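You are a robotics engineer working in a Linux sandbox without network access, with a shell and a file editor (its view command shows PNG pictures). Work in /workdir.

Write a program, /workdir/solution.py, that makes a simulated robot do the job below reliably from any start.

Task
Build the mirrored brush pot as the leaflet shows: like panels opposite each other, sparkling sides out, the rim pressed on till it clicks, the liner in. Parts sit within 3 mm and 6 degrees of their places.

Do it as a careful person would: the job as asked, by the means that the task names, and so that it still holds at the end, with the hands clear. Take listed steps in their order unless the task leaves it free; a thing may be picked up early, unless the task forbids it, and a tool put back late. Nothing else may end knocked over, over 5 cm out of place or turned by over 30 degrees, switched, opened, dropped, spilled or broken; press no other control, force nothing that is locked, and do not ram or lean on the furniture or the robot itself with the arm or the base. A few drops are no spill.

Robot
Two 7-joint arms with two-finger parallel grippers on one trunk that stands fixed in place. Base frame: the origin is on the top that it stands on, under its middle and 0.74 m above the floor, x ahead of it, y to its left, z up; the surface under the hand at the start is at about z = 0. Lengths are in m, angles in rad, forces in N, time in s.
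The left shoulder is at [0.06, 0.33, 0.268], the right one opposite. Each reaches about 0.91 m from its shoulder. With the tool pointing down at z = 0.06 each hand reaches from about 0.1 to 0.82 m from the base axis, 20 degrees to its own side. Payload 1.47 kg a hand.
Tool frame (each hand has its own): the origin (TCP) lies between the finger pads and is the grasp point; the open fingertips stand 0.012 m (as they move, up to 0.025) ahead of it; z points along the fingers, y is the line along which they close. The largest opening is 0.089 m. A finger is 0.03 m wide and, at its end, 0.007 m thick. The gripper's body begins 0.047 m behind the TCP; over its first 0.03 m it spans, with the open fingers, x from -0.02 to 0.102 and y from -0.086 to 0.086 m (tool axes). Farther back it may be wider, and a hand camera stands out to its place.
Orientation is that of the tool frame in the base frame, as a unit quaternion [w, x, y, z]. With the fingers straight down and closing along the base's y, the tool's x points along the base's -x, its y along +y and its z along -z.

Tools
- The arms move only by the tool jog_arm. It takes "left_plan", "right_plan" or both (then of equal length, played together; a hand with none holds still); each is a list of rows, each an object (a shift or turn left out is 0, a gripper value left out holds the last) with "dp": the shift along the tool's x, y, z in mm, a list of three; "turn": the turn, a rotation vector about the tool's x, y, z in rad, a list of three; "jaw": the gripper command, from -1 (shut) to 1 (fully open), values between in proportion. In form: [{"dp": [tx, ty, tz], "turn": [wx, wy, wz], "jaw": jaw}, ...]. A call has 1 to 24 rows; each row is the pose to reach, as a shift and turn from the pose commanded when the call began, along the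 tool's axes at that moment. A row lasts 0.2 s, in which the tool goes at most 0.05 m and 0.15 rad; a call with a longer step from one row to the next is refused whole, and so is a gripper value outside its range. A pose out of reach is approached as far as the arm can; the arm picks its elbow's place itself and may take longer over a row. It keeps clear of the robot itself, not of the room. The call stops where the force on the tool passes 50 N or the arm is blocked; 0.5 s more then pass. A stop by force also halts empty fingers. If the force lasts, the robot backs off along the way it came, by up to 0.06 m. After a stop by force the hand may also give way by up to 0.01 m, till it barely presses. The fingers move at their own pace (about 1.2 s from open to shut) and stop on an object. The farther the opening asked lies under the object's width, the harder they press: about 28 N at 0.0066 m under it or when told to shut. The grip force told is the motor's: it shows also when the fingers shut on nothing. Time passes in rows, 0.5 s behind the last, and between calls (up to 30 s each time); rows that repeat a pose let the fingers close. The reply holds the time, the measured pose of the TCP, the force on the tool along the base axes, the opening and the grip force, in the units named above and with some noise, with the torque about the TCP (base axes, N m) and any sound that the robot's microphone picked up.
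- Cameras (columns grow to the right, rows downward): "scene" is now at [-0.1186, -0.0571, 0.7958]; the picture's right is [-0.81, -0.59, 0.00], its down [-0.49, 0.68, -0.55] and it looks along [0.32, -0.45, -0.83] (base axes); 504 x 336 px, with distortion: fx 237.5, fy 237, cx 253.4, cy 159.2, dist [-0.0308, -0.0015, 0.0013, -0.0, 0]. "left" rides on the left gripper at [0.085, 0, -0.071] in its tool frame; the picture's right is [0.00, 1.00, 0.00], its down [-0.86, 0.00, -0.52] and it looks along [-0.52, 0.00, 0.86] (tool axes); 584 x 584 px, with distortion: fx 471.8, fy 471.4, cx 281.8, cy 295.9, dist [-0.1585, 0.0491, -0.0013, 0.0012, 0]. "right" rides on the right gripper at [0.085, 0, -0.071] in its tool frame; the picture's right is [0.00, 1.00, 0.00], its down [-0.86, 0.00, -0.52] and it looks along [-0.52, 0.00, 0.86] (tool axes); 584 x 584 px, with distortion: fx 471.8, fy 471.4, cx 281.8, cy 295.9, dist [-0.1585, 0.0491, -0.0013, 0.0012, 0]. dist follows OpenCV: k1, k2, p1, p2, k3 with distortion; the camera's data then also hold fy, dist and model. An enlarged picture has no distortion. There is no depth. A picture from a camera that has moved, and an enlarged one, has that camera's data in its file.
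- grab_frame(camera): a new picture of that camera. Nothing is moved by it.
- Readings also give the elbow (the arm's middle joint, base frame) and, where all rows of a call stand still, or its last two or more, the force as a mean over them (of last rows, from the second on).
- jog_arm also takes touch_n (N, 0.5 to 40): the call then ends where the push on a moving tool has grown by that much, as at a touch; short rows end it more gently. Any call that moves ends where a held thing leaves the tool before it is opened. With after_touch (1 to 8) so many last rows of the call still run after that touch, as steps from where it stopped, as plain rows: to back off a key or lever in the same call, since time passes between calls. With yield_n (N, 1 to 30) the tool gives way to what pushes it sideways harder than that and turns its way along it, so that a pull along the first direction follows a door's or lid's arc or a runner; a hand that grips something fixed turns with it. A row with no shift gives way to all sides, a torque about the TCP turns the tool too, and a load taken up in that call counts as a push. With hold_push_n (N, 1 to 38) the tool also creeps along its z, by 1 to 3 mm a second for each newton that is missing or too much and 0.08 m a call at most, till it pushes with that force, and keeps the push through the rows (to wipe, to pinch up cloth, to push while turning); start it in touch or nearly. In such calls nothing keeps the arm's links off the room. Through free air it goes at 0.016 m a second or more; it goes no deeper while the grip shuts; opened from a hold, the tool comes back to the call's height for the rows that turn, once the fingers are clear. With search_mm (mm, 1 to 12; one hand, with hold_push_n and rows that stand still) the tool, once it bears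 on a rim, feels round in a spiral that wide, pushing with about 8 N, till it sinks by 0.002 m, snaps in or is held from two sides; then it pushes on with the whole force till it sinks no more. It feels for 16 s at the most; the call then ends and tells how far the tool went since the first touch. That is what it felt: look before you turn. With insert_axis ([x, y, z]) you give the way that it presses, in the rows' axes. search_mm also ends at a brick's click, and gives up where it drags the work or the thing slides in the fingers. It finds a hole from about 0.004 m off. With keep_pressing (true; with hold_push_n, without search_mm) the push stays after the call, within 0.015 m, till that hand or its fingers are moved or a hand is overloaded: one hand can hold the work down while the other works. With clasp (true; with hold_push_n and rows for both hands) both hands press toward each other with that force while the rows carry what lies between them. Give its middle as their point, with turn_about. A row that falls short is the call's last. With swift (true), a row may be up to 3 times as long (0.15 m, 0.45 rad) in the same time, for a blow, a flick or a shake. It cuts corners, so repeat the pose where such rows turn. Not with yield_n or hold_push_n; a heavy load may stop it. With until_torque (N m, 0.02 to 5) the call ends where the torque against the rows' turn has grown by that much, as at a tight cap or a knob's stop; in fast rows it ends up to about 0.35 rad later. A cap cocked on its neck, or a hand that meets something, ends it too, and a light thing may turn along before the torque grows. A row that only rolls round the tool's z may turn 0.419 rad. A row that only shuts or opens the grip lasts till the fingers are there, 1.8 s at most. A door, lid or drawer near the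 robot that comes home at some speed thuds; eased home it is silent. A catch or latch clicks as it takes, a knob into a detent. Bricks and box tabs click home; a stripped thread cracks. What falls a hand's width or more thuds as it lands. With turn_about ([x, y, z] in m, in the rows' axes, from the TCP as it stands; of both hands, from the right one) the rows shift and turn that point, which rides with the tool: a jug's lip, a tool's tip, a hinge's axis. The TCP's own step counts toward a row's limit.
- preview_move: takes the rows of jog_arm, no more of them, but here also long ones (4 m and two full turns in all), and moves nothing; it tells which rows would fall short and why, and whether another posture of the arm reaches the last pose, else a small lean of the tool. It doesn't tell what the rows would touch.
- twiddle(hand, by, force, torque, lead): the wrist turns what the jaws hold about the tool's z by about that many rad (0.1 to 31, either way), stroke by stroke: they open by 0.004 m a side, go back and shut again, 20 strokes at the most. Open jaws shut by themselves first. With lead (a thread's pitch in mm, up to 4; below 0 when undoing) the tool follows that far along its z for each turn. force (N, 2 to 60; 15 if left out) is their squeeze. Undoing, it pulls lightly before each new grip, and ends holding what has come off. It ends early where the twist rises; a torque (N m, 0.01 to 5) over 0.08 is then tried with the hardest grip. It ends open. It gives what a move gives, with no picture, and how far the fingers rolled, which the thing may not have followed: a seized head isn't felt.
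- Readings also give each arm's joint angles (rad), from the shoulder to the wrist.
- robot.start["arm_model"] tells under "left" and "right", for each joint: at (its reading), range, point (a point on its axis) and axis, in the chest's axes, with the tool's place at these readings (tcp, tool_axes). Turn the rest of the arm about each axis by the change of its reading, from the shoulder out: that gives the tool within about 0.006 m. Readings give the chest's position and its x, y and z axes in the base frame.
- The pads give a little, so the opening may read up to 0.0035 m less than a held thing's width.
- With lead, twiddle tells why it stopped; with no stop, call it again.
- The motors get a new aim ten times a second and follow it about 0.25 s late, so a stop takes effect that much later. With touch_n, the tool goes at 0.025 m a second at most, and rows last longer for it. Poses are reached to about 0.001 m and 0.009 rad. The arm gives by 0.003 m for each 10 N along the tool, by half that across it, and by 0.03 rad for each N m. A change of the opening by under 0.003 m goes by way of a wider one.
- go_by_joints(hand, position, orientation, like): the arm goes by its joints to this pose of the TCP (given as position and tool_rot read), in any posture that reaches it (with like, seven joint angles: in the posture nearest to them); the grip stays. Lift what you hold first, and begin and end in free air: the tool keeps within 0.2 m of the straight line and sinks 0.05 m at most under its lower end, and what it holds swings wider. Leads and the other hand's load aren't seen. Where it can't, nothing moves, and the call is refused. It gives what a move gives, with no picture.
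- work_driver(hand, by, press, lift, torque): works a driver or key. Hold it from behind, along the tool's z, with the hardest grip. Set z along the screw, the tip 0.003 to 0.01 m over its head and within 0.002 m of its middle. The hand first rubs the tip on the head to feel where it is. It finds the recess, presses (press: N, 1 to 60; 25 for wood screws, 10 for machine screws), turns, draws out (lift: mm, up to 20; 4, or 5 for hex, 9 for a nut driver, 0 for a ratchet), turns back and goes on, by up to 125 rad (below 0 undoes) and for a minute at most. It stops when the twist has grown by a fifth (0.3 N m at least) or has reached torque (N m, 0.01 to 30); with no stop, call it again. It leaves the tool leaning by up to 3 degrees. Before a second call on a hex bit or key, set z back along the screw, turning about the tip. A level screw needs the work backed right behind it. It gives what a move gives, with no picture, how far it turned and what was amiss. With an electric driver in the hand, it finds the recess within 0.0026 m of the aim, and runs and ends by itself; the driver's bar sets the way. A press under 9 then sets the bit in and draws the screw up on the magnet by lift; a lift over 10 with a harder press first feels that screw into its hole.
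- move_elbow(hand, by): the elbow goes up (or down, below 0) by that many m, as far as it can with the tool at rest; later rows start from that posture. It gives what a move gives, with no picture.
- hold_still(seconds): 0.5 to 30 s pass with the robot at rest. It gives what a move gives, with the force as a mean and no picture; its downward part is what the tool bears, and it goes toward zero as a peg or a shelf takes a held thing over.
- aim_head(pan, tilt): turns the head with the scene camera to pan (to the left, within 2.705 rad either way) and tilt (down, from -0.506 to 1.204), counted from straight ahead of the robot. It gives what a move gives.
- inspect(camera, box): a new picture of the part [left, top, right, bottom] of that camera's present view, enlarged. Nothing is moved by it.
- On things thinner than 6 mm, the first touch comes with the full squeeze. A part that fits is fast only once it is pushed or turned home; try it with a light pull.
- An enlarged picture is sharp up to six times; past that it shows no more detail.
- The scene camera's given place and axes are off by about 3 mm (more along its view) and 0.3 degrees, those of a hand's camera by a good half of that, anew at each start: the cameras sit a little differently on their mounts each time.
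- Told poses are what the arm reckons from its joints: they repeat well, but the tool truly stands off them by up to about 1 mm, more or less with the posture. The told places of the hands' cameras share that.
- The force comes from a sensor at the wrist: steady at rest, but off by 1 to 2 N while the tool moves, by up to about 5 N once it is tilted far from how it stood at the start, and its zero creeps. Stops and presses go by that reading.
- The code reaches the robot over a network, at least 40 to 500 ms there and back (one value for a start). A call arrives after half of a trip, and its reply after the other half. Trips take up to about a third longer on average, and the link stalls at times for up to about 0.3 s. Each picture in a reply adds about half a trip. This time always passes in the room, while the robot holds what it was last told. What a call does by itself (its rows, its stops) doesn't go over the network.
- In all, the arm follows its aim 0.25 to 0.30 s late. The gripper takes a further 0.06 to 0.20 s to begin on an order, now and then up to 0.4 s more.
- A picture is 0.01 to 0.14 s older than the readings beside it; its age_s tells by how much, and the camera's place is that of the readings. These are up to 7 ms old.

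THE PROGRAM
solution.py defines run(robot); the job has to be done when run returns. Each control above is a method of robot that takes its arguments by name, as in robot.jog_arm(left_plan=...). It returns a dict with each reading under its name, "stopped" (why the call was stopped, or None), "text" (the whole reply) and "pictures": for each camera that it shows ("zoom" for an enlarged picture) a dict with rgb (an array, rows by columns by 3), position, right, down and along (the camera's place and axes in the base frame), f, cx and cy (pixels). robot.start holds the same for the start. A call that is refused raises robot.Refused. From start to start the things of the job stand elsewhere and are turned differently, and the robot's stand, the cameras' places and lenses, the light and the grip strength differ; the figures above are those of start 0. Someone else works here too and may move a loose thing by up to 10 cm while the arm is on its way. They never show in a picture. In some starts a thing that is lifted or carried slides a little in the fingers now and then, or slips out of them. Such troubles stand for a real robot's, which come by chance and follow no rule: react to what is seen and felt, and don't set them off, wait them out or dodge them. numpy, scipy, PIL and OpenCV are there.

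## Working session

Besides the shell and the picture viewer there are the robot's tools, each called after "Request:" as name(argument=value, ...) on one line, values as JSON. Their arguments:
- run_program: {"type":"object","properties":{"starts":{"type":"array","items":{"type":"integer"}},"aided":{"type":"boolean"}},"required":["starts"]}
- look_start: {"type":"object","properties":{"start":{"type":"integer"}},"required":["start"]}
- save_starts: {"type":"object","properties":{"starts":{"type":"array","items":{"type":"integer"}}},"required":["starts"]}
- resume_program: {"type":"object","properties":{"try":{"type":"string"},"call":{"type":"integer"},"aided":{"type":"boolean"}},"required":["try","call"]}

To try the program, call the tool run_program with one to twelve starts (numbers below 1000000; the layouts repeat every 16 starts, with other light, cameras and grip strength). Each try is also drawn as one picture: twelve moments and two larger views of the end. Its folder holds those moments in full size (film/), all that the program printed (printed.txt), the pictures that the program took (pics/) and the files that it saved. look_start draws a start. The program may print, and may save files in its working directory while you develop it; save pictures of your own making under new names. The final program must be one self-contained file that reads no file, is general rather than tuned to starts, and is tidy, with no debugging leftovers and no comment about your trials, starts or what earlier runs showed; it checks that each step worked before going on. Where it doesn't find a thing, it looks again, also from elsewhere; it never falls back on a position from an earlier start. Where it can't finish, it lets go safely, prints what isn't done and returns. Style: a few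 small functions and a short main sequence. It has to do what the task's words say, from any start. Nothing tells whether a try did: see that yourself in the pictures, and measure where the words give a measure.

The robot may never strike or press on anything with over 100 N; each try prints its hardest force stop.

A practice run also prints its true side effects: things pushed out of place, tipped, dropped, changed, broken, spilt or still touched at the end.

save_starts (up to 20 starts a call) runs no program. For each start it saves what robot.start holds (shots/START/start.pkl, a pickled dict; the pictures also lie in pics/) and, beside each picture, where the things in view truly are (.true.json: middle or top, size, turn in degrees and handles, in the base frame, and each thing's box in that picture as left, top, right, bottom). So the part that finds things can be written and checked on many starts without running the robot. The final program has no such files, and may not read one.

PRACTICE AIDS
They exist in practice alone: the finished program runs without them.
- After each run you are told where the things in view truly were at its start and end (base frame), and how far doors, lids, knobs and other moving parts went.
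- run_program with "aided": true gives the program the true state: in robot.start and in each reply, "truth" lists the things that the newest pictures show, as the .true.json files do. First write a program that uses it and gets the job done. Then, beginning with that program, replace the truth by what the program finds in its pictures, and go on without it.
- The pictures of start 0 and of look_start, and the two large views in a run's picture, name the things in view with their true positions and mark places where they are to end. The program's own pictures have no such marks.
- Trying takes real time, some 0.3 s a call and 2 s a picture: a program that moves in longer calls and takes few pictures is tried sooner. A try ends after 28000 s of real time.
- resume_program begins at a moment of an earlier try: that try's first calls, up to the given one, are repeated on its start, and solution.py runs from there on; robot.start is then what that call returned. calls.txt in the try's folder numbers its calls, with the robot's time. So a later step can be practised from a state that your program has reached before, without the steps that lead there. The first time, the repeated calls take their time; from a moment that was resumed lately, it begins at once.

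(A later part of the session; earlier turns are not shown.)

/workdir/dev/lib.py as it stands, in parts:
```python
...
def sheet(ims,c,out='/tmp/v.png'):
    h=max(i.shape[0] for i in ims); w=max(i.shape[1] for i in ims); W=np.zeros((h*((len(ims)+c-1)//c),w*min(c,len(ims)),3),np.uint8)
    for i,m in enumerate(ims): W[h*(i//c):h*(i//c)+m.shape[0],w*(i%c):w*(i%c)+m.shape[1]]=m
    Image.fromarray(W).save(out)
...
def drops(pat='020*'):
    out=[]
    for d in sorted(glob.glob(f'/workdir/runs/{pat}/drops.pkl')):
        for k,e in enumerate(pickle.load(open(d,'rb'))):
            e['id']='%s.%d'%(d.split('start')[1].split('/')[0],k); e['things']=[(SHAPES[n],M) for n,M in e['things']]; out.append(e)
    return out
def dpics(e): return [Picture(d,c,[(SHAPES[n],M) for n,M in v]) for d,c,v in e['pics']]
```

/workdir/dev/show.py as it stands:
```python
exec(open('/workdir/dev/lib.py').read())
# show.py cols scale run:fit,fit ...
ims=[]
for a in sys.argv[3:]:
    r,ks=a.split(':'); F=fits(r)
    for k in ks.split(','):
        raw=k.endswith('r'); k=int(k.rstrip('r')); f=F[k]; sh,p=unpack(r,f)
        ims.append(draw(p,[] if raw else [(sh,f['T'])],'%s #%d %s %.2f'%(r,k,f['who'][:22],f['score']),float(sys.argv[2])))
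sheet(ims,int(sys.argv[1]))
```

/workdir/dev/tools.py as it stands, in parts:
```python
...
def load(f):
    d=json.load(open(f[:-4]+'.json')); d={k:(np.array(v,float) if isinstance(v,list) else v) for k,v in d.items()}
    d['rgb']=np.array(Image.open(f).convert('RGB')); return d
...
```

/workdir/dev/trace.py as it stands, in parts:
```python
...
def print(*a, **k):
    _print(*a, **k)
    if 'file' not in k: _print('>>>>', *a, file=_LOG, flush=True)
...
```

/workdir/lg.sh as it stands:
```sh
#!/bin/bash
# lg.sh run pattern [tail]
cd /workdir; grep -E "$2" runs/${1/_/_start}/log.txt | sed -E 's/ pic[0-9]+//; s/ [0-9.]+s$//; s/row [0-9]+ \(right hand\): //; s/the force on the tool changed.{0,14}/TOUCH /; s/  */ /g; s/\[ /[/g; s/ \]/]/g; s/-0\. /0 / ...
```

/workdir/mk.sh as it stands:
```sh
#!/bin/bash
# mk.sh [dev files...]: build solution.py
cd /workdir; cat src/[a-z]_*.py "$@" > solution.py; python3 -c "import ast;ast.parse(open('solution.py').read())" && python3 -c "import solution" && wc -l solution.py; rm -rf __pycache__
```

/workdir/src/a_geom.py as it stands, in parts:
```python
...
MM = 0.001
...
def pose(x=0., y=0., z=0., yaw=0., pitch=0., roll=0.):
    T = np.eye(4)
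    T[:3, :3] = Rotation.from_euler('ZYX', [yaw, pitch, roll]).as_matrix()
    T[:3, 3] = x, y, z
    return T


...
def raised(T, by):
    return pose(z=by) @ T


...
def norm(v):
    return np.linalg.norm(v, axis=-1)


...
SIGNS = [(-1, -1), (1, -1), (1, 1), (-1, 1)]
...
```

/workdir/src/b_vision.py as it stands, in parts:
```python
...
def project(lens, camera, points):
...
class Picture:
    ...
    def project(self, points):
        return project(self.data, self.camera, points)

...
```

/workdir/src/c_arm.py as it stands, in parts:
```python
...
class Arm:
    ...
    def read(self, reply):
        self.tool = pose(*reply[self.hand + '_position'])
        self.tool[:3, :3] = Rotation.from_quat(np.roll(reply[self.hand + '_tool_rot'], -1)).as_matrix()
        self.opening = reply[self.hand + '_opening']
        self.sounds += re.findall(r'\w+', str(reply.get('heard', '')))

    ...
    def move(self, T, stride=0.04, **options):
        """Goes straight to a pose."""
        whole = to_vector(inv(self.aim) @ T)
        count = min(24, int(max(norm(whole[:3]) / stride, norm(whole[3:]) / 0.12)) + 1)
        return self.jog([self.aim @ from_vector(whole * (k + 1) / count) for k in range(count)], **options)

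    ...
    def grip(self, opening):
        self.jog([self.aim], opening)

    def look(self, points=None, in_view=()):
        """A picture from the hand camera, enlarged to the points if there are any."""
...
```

View /tmp/v.png

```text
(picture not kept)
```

```bash
cd /workdir && python3 dev/show.py 2 1.2 022_57:74r,75r
```

```text
(no output)
```

View /tmp/v.png

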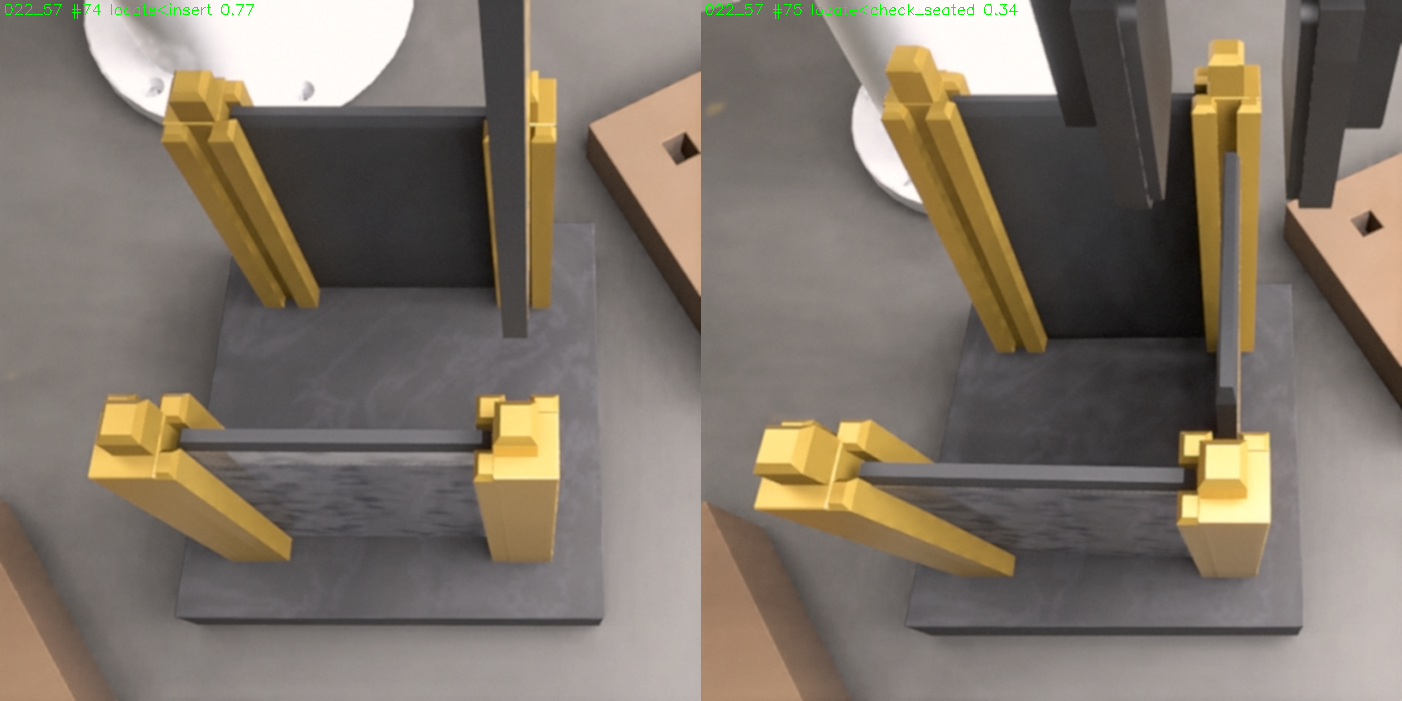

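```bash
cd /workdir && sed -n 208,216p runs/022_start57/calls.txt | cut -c1-200; cat > dev/x1.py <<'EOF'

def _run(robot):
    arm = Arm(robot, 'right'); T = arm.tool
    pts = np.array([(0.239 + i * .06, -.345 + j * .06, z) for i, j in SIGNS for z in (0.02, .145)])
    for d in (0, 10, 16, 20, 30, 50, 80):
        arm.move(pose(0.0008 * d / 120, 0, -d * MM) @ T, 0.0015, touch_n=7)
        r = robot.hold_still(seconds=0.5); print(d, r['right_position'], r['right_force'], r['right_tool_rot'])
        arm.look(pts)
EOF
./mk.sh dev/trace.py dev/x1.py
```

```text
208 376.8 s go_by_joints
209 378.0 s jog_arm
210 378.4 s inspect
211 379.2 s inspect
212 381.9 s jog_arm
213 390.6 s jog_arm
214 392.1 s jog_arm
215 393.9 s jog_arm
216 394.3 s inspect
1017 solution.py
```

Request:
resume_program(try="022_start57", call=212, aided=true)

```text
start 57: the program ran to its end; ended at 413 s after 22 calls; force stops 0; side effects: pot panel3 is still touched; picture: runs/023_start57/film.png
truly, at the start (base frame, m): stone pot foot middle [0.228, -0.343, 0.012], turned 66.0 degrees; grooved post middle [0.206, -0.169, 0.079], turned 180.0 degrees; crushed mirror panel middle [0.23, -0.501, 0.064], turned -78.0 degrees; grooved post middle [0.206, -0.227, 0.079], turned 180.0 degrees; glitter panel middle [0.247, -0.593, 0.064], turned -78.0 degrees; grooved post middle [0.264, -0.169, 0.079], turned 180.0 degrees; crushed mirror panel middle [0.281, -0.49, 0.064], turned -78.0 degrees; grooved post middle [0.264, -0.227, 0.079], turned 180.0 degrees; glitter panel middle [0.297, -0.583, 0.064], turned -78.0 degrees; teal pot liner middle [0.055, -0.513, 0.068], turned 124.0 degrees; square pot rim middle [0.206, -0.072, 0.009], turned 18.0 degrees; braced canvas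 middle [0.27, 0.095, 0.008], turned 0.0 degrees; short frame moulding middle [0.275, 0.216, 0.011], turned 180.0 degrees; post block middle [0.235, -0.198, 0.012], turned -90.0 degrees; panel block middle [0.264, -0.542, 0.017], turned -78.0 degrees; short frame moulding middle [0.275, 0.294, 0.011], turned 180.0 degrees
truly, at the end (base frame, m): stone pot foot middle [0.239, -0.345, 0.012], turned 61.0 degrees; grooved post middle [0.189, -0.36, 0.079], turned -29.0 degrees; crushed mirror panel middle [0.206, -0.329, 0.078], turned -118.0 degrees; grooved post middle [0.253, -0.394, 0.079], turned 62.0 degrees; grooved post middle [0.224, -0.296, 0.079], turned -119.0 degrees; crushed mirror panel middle [0.27, -0.362, 0.078], turned 61.0 degrees; grooved post middle [0.288, -0.331, 0.079], turned 151.0 degrees; glitter panel middle [0.256, -0.314, 0.122], turned 151.0 degrees; teal pot liner middle [0.055, -0.513, 0.068], turned 124.0 degrees; square pot rim middle [0.206, -0.072, 0.009], turned 18.0 degrees; post block middle [0.235, -0.198, 0.012], turned -90.0 degrees; panel block middle [0.264, -0.542, 0.017], turned -78.0 degrees; brush pot leaflet middle [0.514, -0.489, 0.133], turned -74.0 degrees; short frame moulding middle [0.275, 0.216, 0.011], turned 180.0 degrees; short frame moulding middle [0.275, 0.294, 0.011], turned 180.0 degrees; braced canvas middle [0.27, 0.095, 0.008], turned 0.0 degrees
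0 [0.2561, -0.3138, 0.2475] [0.0, 0.0, -0.7] [-0.003, 0.969, -0.248, 0.003]
10 [0.2566, -0.3139, 0.2375] [0.6, -0.2, -0.5] [-0.003, 0.969, -0.248, 0.003]
16 [0.2569, -0.3137, 0.2311] [0.2, 0.1, -0.4] [-0.003, 0.969, -0.248, 0.003]
20 [0.2569, -0.3137, 0.2275] [0.3, -0.4, -0.3] [-0.003, 0.969, -0.248, 0.003]
30 [0.2569, -0.3137, 0.218] [0.4, -0.2, -0.5] [-0.003, 0.969, -0.248, 0.003]
50 [0.256, -0.3141, 0.1974] [0.1, 0.0, -0.7] [-0.003, 0.969, -0.248, 0.003]
80 [0.2563, -0.3138, 0.1671] [0.3, -0.5, -0.6] [-0.003, 0.969, -0.248, 0.003]
VERDICT 7 parts, worst mm/deg [44.  1.]
```

```bash
cd /workdir && cat > dev/x1.py <<'EOF'

def _run(robot):
    arm = Arm(robot, 'right'); T = arm.tool
    pts = np.array([(0.239 + i * .06, -.345 + j * .06, z) for i, j in SIGNS for z in (0.02, .145)])
    def show():
        arm.look(pts); print([(t['name'][:7], t['centre'], t['tilt']) for t in _S['truth'] if norm(np.subtract(t['centre'][:2], (.239, -.345))) < .07 and t['tilt']])
    show()
    arm.grip(0.019); show()
    arm.move(raised(arm.aim, 0.07), 0.015); show()
EOF
./mk.sh dev/trace.py dev/x1.py
```

```text
1018 solution.py
```

Request:
resume_program(try="022_start57", call=213, aided=true)

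```text
start 57: the program ran to its end; ended at 396 s after 6 calls; force stops 0; side effects: none; picture: runs/024_start57/film.png
truly, at the start (base frame, m): stone pot foot middle [0.228, -0.343, 0.012], turned 66.0 degrees; grooved post middle [0.206, -0.169, 0.079], turned 180.0 degrees; crushed mirror panel middle [0.23, -0.501, 0.064], turned -78.0 degrees; grooved post middle [0.206, -0.227, 0.079], turned 180.0 degrees; glitter panel middle [0.247, -0.593, 0.064], turned -78.0 degrees; grooved post middle [0.264, -0.169, 0.079], turned 180.0 degrees; crushed mirror panel middle [0.281, -0.49, 0.064], turned -78.0 degrees; grooved post middle [0.264, -0.227, 0.079], turned 180.0 degrees; glitter panel middle [0.297, -0.583, 0.064], turned -78.0 degrees; teal pot liner middle [0.055, -0.513, 0.068], turned 124.0 degrees; square pot rim middle [0.206, -0.072, 0.009], turned 18.0 degrees; braced canvas middle [0.27, 0.095, 0.008], turned 0.0 degrees; short frame moulding middle [0.275, 0.216, 0.011], turned 180.0 degrees; post block middle [0.235, -0.198, 0.012], turned -90.0 degrees; panel block middle [0.264, -0.542, 0.017], turned -78.0 degrees; short frame moulding middle [0.275, 0.294, 0.011], turned 180.0 degrees
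truly, at the end (base frame, m): stone pot foot middle [0.239, -0.345, 0.012], turned 61.0 degrees; grooved post middle [0.186, -0.358, 0.079], turned -29.0 degrees; crushed mirror panel middle [0.202, -0.327, 0.078], turned -118.0 degrees; grooved post middle [0.257, -0.397, 0.079], turned 61.0 degrees; glitter panel middle [0.246, -0.593, 0.064], turned -78.0 degrees; grooved post middle [0.219, -0.294, 0.08], turned -118.0 degrees; crushed mirror panel middle [0.275, -0.365, 0.078], turned 60.0 degrees; grooved post middle [0.293, -0.334, 0.08], turned 151.0 degrees; glitter panel middle [0.257, -0.314, 0.078], turned 151.0 degrees; teal pot liner middle [0.055, -0.513, 0.068], turned 124.0 degrees; square pot rim middle [0.206, -0.072, 0.009], turned 18.0 degrees; post block middle [0.235, -0.198, 0.012], turned -90.0 degrees; panel block middle [0.264, -0.542, 0.017], turned -78.0 degrees; brush pot leaflet middle [0.514, -0.489, 0.133], turned -74.0 degrees; short frame moulding middle [0.275, 0.216, 0.011], turned 180.0 degrees; short frame moulding middle [0.275, 0.294, 0.011], turned 180.0 degrees
[('grooved', [0.186, -0.358, 0.079], 4), ('crushed', [0.202, -0.327, 0.078], 5), ('grooved', [0.257, -0.397, 0.079], 4), ('grooved', [0.219, -0.294, 0.08], 5), ('crushed', [0.275, -0.365, 0.078], 5), ('grooved', [0.293, -0.333, 0.08], 5)]
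[('grooved', [0.186, -0.358, 0.079], 4), ('crushed', [0.202, -0.327, 0.078], 5), ('grooved', [0.257, -0.397, 0.079], 4), ('grooved', [0.219, -0.294, 0.08], 5), ('crushed', [0.275, -0.365, 0.078], 5), ('grooved', [0.293, -0.334, 0.08], 5), ('glitter', [0.257, -0.314, 0.078], 1)]
[('grooved', [0.186, -0.358, 0.079], 4), ('crushed', [0.202, -0.327, 0.078], 5), ('grooved', [0.257, -0.397, 0.079], 4), ('grooved', [0.219, -0.294, 0.08], 5), ('crushed', [0.275, -0.365, 0.078], 5), ('grooved', [0.293, -0.334, 0.08], 5), ('glitter', [0.257, -0.314, 0.078], 1)]
VERDICT 7 parts, worst mm/deg [6.4 5. ]
```

```bash
cd /workdir && ./lg.sh 022_60 'locate' 100 | head -24
```

```text
 fit#0 locate<confirm foot 0.73 [2.1 -1 -4 0 0 0.6] ERR [5.2 1 -4] yaw -0.4 tilt 0/0.0
 fit#1 locate<confirm panel block 0.88 [1.6 0.2 -2.4 0 0 -0.8] ERR [1.3 1 -2.4] yaw 0.2 tilt 0/0.0
 fit#2 locate<confirm post block 0.94 [2.7 -1.5 -4 0 0 -1.3] ERR [4.4 2.9 -4] yaw -0.3 tilt 0/0.0
 fit#3 locate<confirm rim 0.74 [0.8 -2.1 -2.8 0 0 -1.2] ERR [4 -2 -2.8] yaw -0.2 tilt 0/0.0
 fit#4 locate<confirm liner 0.94 [2.7 -2.5 -2.7 0 0 0.1] ERR [4.2 -2 -2.7] yaw -0.0 tilt 0/0.0
 fit#5 locate<calibrate foot 0.78 [-5.3 -4 2.4 0 0 -0.1] ERR [0.9 -4.1 -1.6] yaw -0.6 tilt 0/0.0
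 fit#6 locate<calibrate foot 0.73 [-0.2 4.4 -0.7 0 0 -0] ERR [-0.2 0.2 -2.3] yaw -0.6 tilt 0/0.0
 fit#7 locate<calibrate foot 0.82 [4.8 -0.5 -0.1 0 0 0.1] ERR [4.5 0.7 -2.4] yaw -0.5 tilt 0/0.0
 fit#8 locate<both_sides post block 0.85 [-2.1 1.9 3.7 0 0 -0.1] ERR [2.1 1.2 -0.3] yaw -0.4 tilt 0/0.0
 fit#9 locate<both_sides post block 0.50 [-3.8 -1.4 -0.7 0 0 0] ERR [2.9 -2.8 -1.1] yaw -0.4 tilt 0/0.0
 fit#10 locate<take_hold post block 0.85 [3 0.8 0.8 0 0 -0.1] ERR [2.6 0.3 -0.2] yaw -0.5 tilt 0/0.0
 fit#16 locate<insert foot 0.81 [-2.4 -1.2 2.6 0 0 -0] ERR [2.4 -1.1 0.2] yaw -0.6 tilt 0/0.0
 fit#17 locate<check_seated foot 0.80 [0 -0.3 0 0 0 -0] ERR [2.5 -1.3 0.2] yaw -0.6 tilt 0/0.1
 fit#19 locate<take_hold post block 0.94 [-0.4 -0.7 0.7 0 0 -0.1] ERR [2.2 -0.3 0.5] yaw -0.6 tilt 0/0.0
 fit#25 locate<insert foot 0.69 [-0.7 0.4 -0.4 0 0 -0.1] ERR [1.8 -1.1 -0.2] yaw -0.7 tilt 0/0.1
 fit#26 locate<check_seated foot 0.72 [0.4 -0.3 -0.2 0 0 0.1] ERR [2.2 -1.3 -0.4] yaw -0.6 tilt 0/0.1
 fit#28 locate<take_hold post block 0.90 [0.2 0.1 -0.6 0 0 -0] ERR [2.2 0 -0.1] yaw -0.6 tilt 0/0.0
 fit#34 locate<insert foot 0.79 [-0.1 -0.8 1.5 0 0 -0] ERR [2.3 -2.1 1.2] yaw -0.7 tilt 0/0.1
 fit#35 locate<check_seated foot 0.81 [0.2 0.1 0 0 0 0] ERR [2.5 -2 1.2] yaw -0.7 tilt 0/0.1
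 fit#37 locate<both_sides post block 0.89 [1.1 0.9 -0.4 0 0 0.1] ERR [1.5 1.2 -0.5] yaw -0.5 tilt 0/0.0
 fit#38 locate<both_sides post block 0.51 [-3.9 -1.2 -0.5 0 0 0.1] ERR [2 -2.9 -1] yaw -0.5 tilt 0/0.0
 fit#39 locate<both_sides post block 0.89 [4 1.2 0.4 0 0 -0.1] ERR [1.5 1.3 -0.6] yaw -0.5 tilt 0/0.0
 fit#40 locate<both_sides post block 0.49 [-4 -1.2 -0.3 0 0 0.1] ERR [2 -2.8 -0.9] yaw -0.5 tilt 0/0.0
 fit#41 locate<both_sides post block 0.87 [3.8 1 0.3 0 0 -0.1] ERR [1.6 1.1 -0.6] yaw -0.5 tilt 0/0.0
```

```bash
cd /workdir && python3 dev/show.py 3 0.8 022_60:8,9,38
```

```text
(no output)
```

View /tmp/v.png

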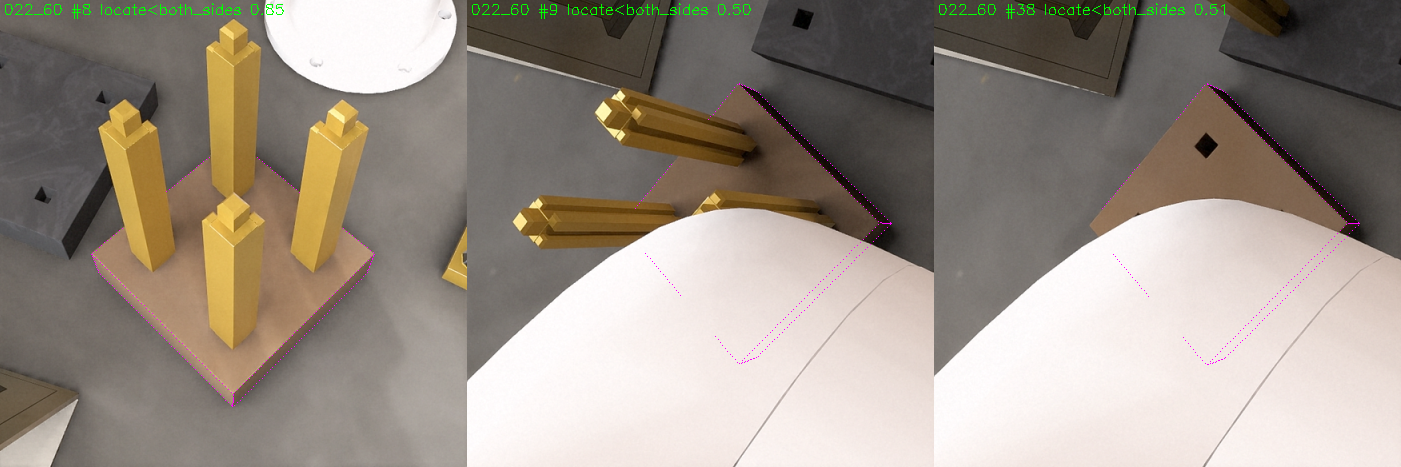

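```bash
cd /workdir
cat > dev/t13.py <<'EOF'
exec(open('/workdir/dev/lib.py').read())
ims=[]
for e in drops():
    if e['shape'] not in ('liner','rim'): continue
    P=dpics(e); t=[t for t in e['pics'][0][0]['truth'] if e['shape'] in t['name']][0]
    print(e['id'],e['shape'],t['centre'],t['tilt'])
    if e['shape']=='liner' and t['tilt']>30 or e['id'] in('49.0','50.1','51.1','52.2') and e['shape']=='rim':
        for p in P[1:]:
            u=p.project(np.array(t['centre'])).astype(int).clip(100,483)
            im=p.rgb[u[1]-100:u[1]+100,u[0]-100:u[0]+100]; ims.append(cv2.resize(np.uint8(np.clip(255*(im/np.percentile(im,99))**.7,0,255)),None,fx=1.5,fy=1.5))
sheet(ims,4)
EOF
python3 dev/t13.py; python3 -c "
import pickle
s=pickle.load(open('/workdir/shots/0/start.pkl','rb'));print([j['range'] for j in s['arm_model']['left']['joints']] if 'joints' in s['arm_model']['left'] else s['arm_model']['left'])"
```

```text
48.1 liner [0.238, -0.518, 0.068] 0
48.3 rim [0.178, -0.204, 0.029] 18
49.1 liner [0.254, -0.225, 0.092] 0
49.4 rim [0.19, -0.265, 0.032] 172
50.0 rim [0.246, -0.229, 0.033] 180
50.1 liner [0.315, -0.392, 0.068] 0
51.1 rim [0.211, 0.023, 0.009] 180
51.2 liner [0.24, -0.303, 0.092] 0
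52.0 liner [0.139, -0.717, 0.027] 90
52.1 rim [0.301, -0.121, 0.009] 0
58.1 liner [0.161, -0.848, 0.068] 0
58.4 rim [0.218, -0.478, 0.03] 174
{'at': [0.44017, 0.17837, 0.29496, 1.59052, -0.05271, 1.38073, -2.39913], 'range': [[-3.05433, 3.05433], [-2.02458, 2.05949], [-3.05433, 3.05433], [-0.05236, 3.15905], [-3.05433, 3.05433], [-1.65806, 3.10669], [-3.05433, 3.05433]], 'point': [[0.06, 0.33, 0.0], [0.06, 0.33, 0.0], [0.107, 0.3079, 0.2884], [0.1452, 0.273, 0.2795], [0.407, 0.0392, 0.2907], [0.407, 0.0392, 0.2907], [0.4631, -0.0121, 0.1937]], 'axis': [[0.0, 0.0, -1.0], [0.4261, 0.9047, 0.0], [-0.1605, 0.0756, -0.9841], [0.6665, 0.7438, -0.0516], [-0.7248, 0.6626, 0.189], [0.6747, 0.7381, 0.0001], [0.0, -0.0002, 1.0]], 'slides': [False, False, False, False, False, False, False], 'tcp': [0.4631, -0.012, 0.0439], 'tool_axes': [[-1.0, -0.0018, 0.0], [-0.0018, 1.0, 0.0002], [0.0, 0.0002, -1.0]]}
```

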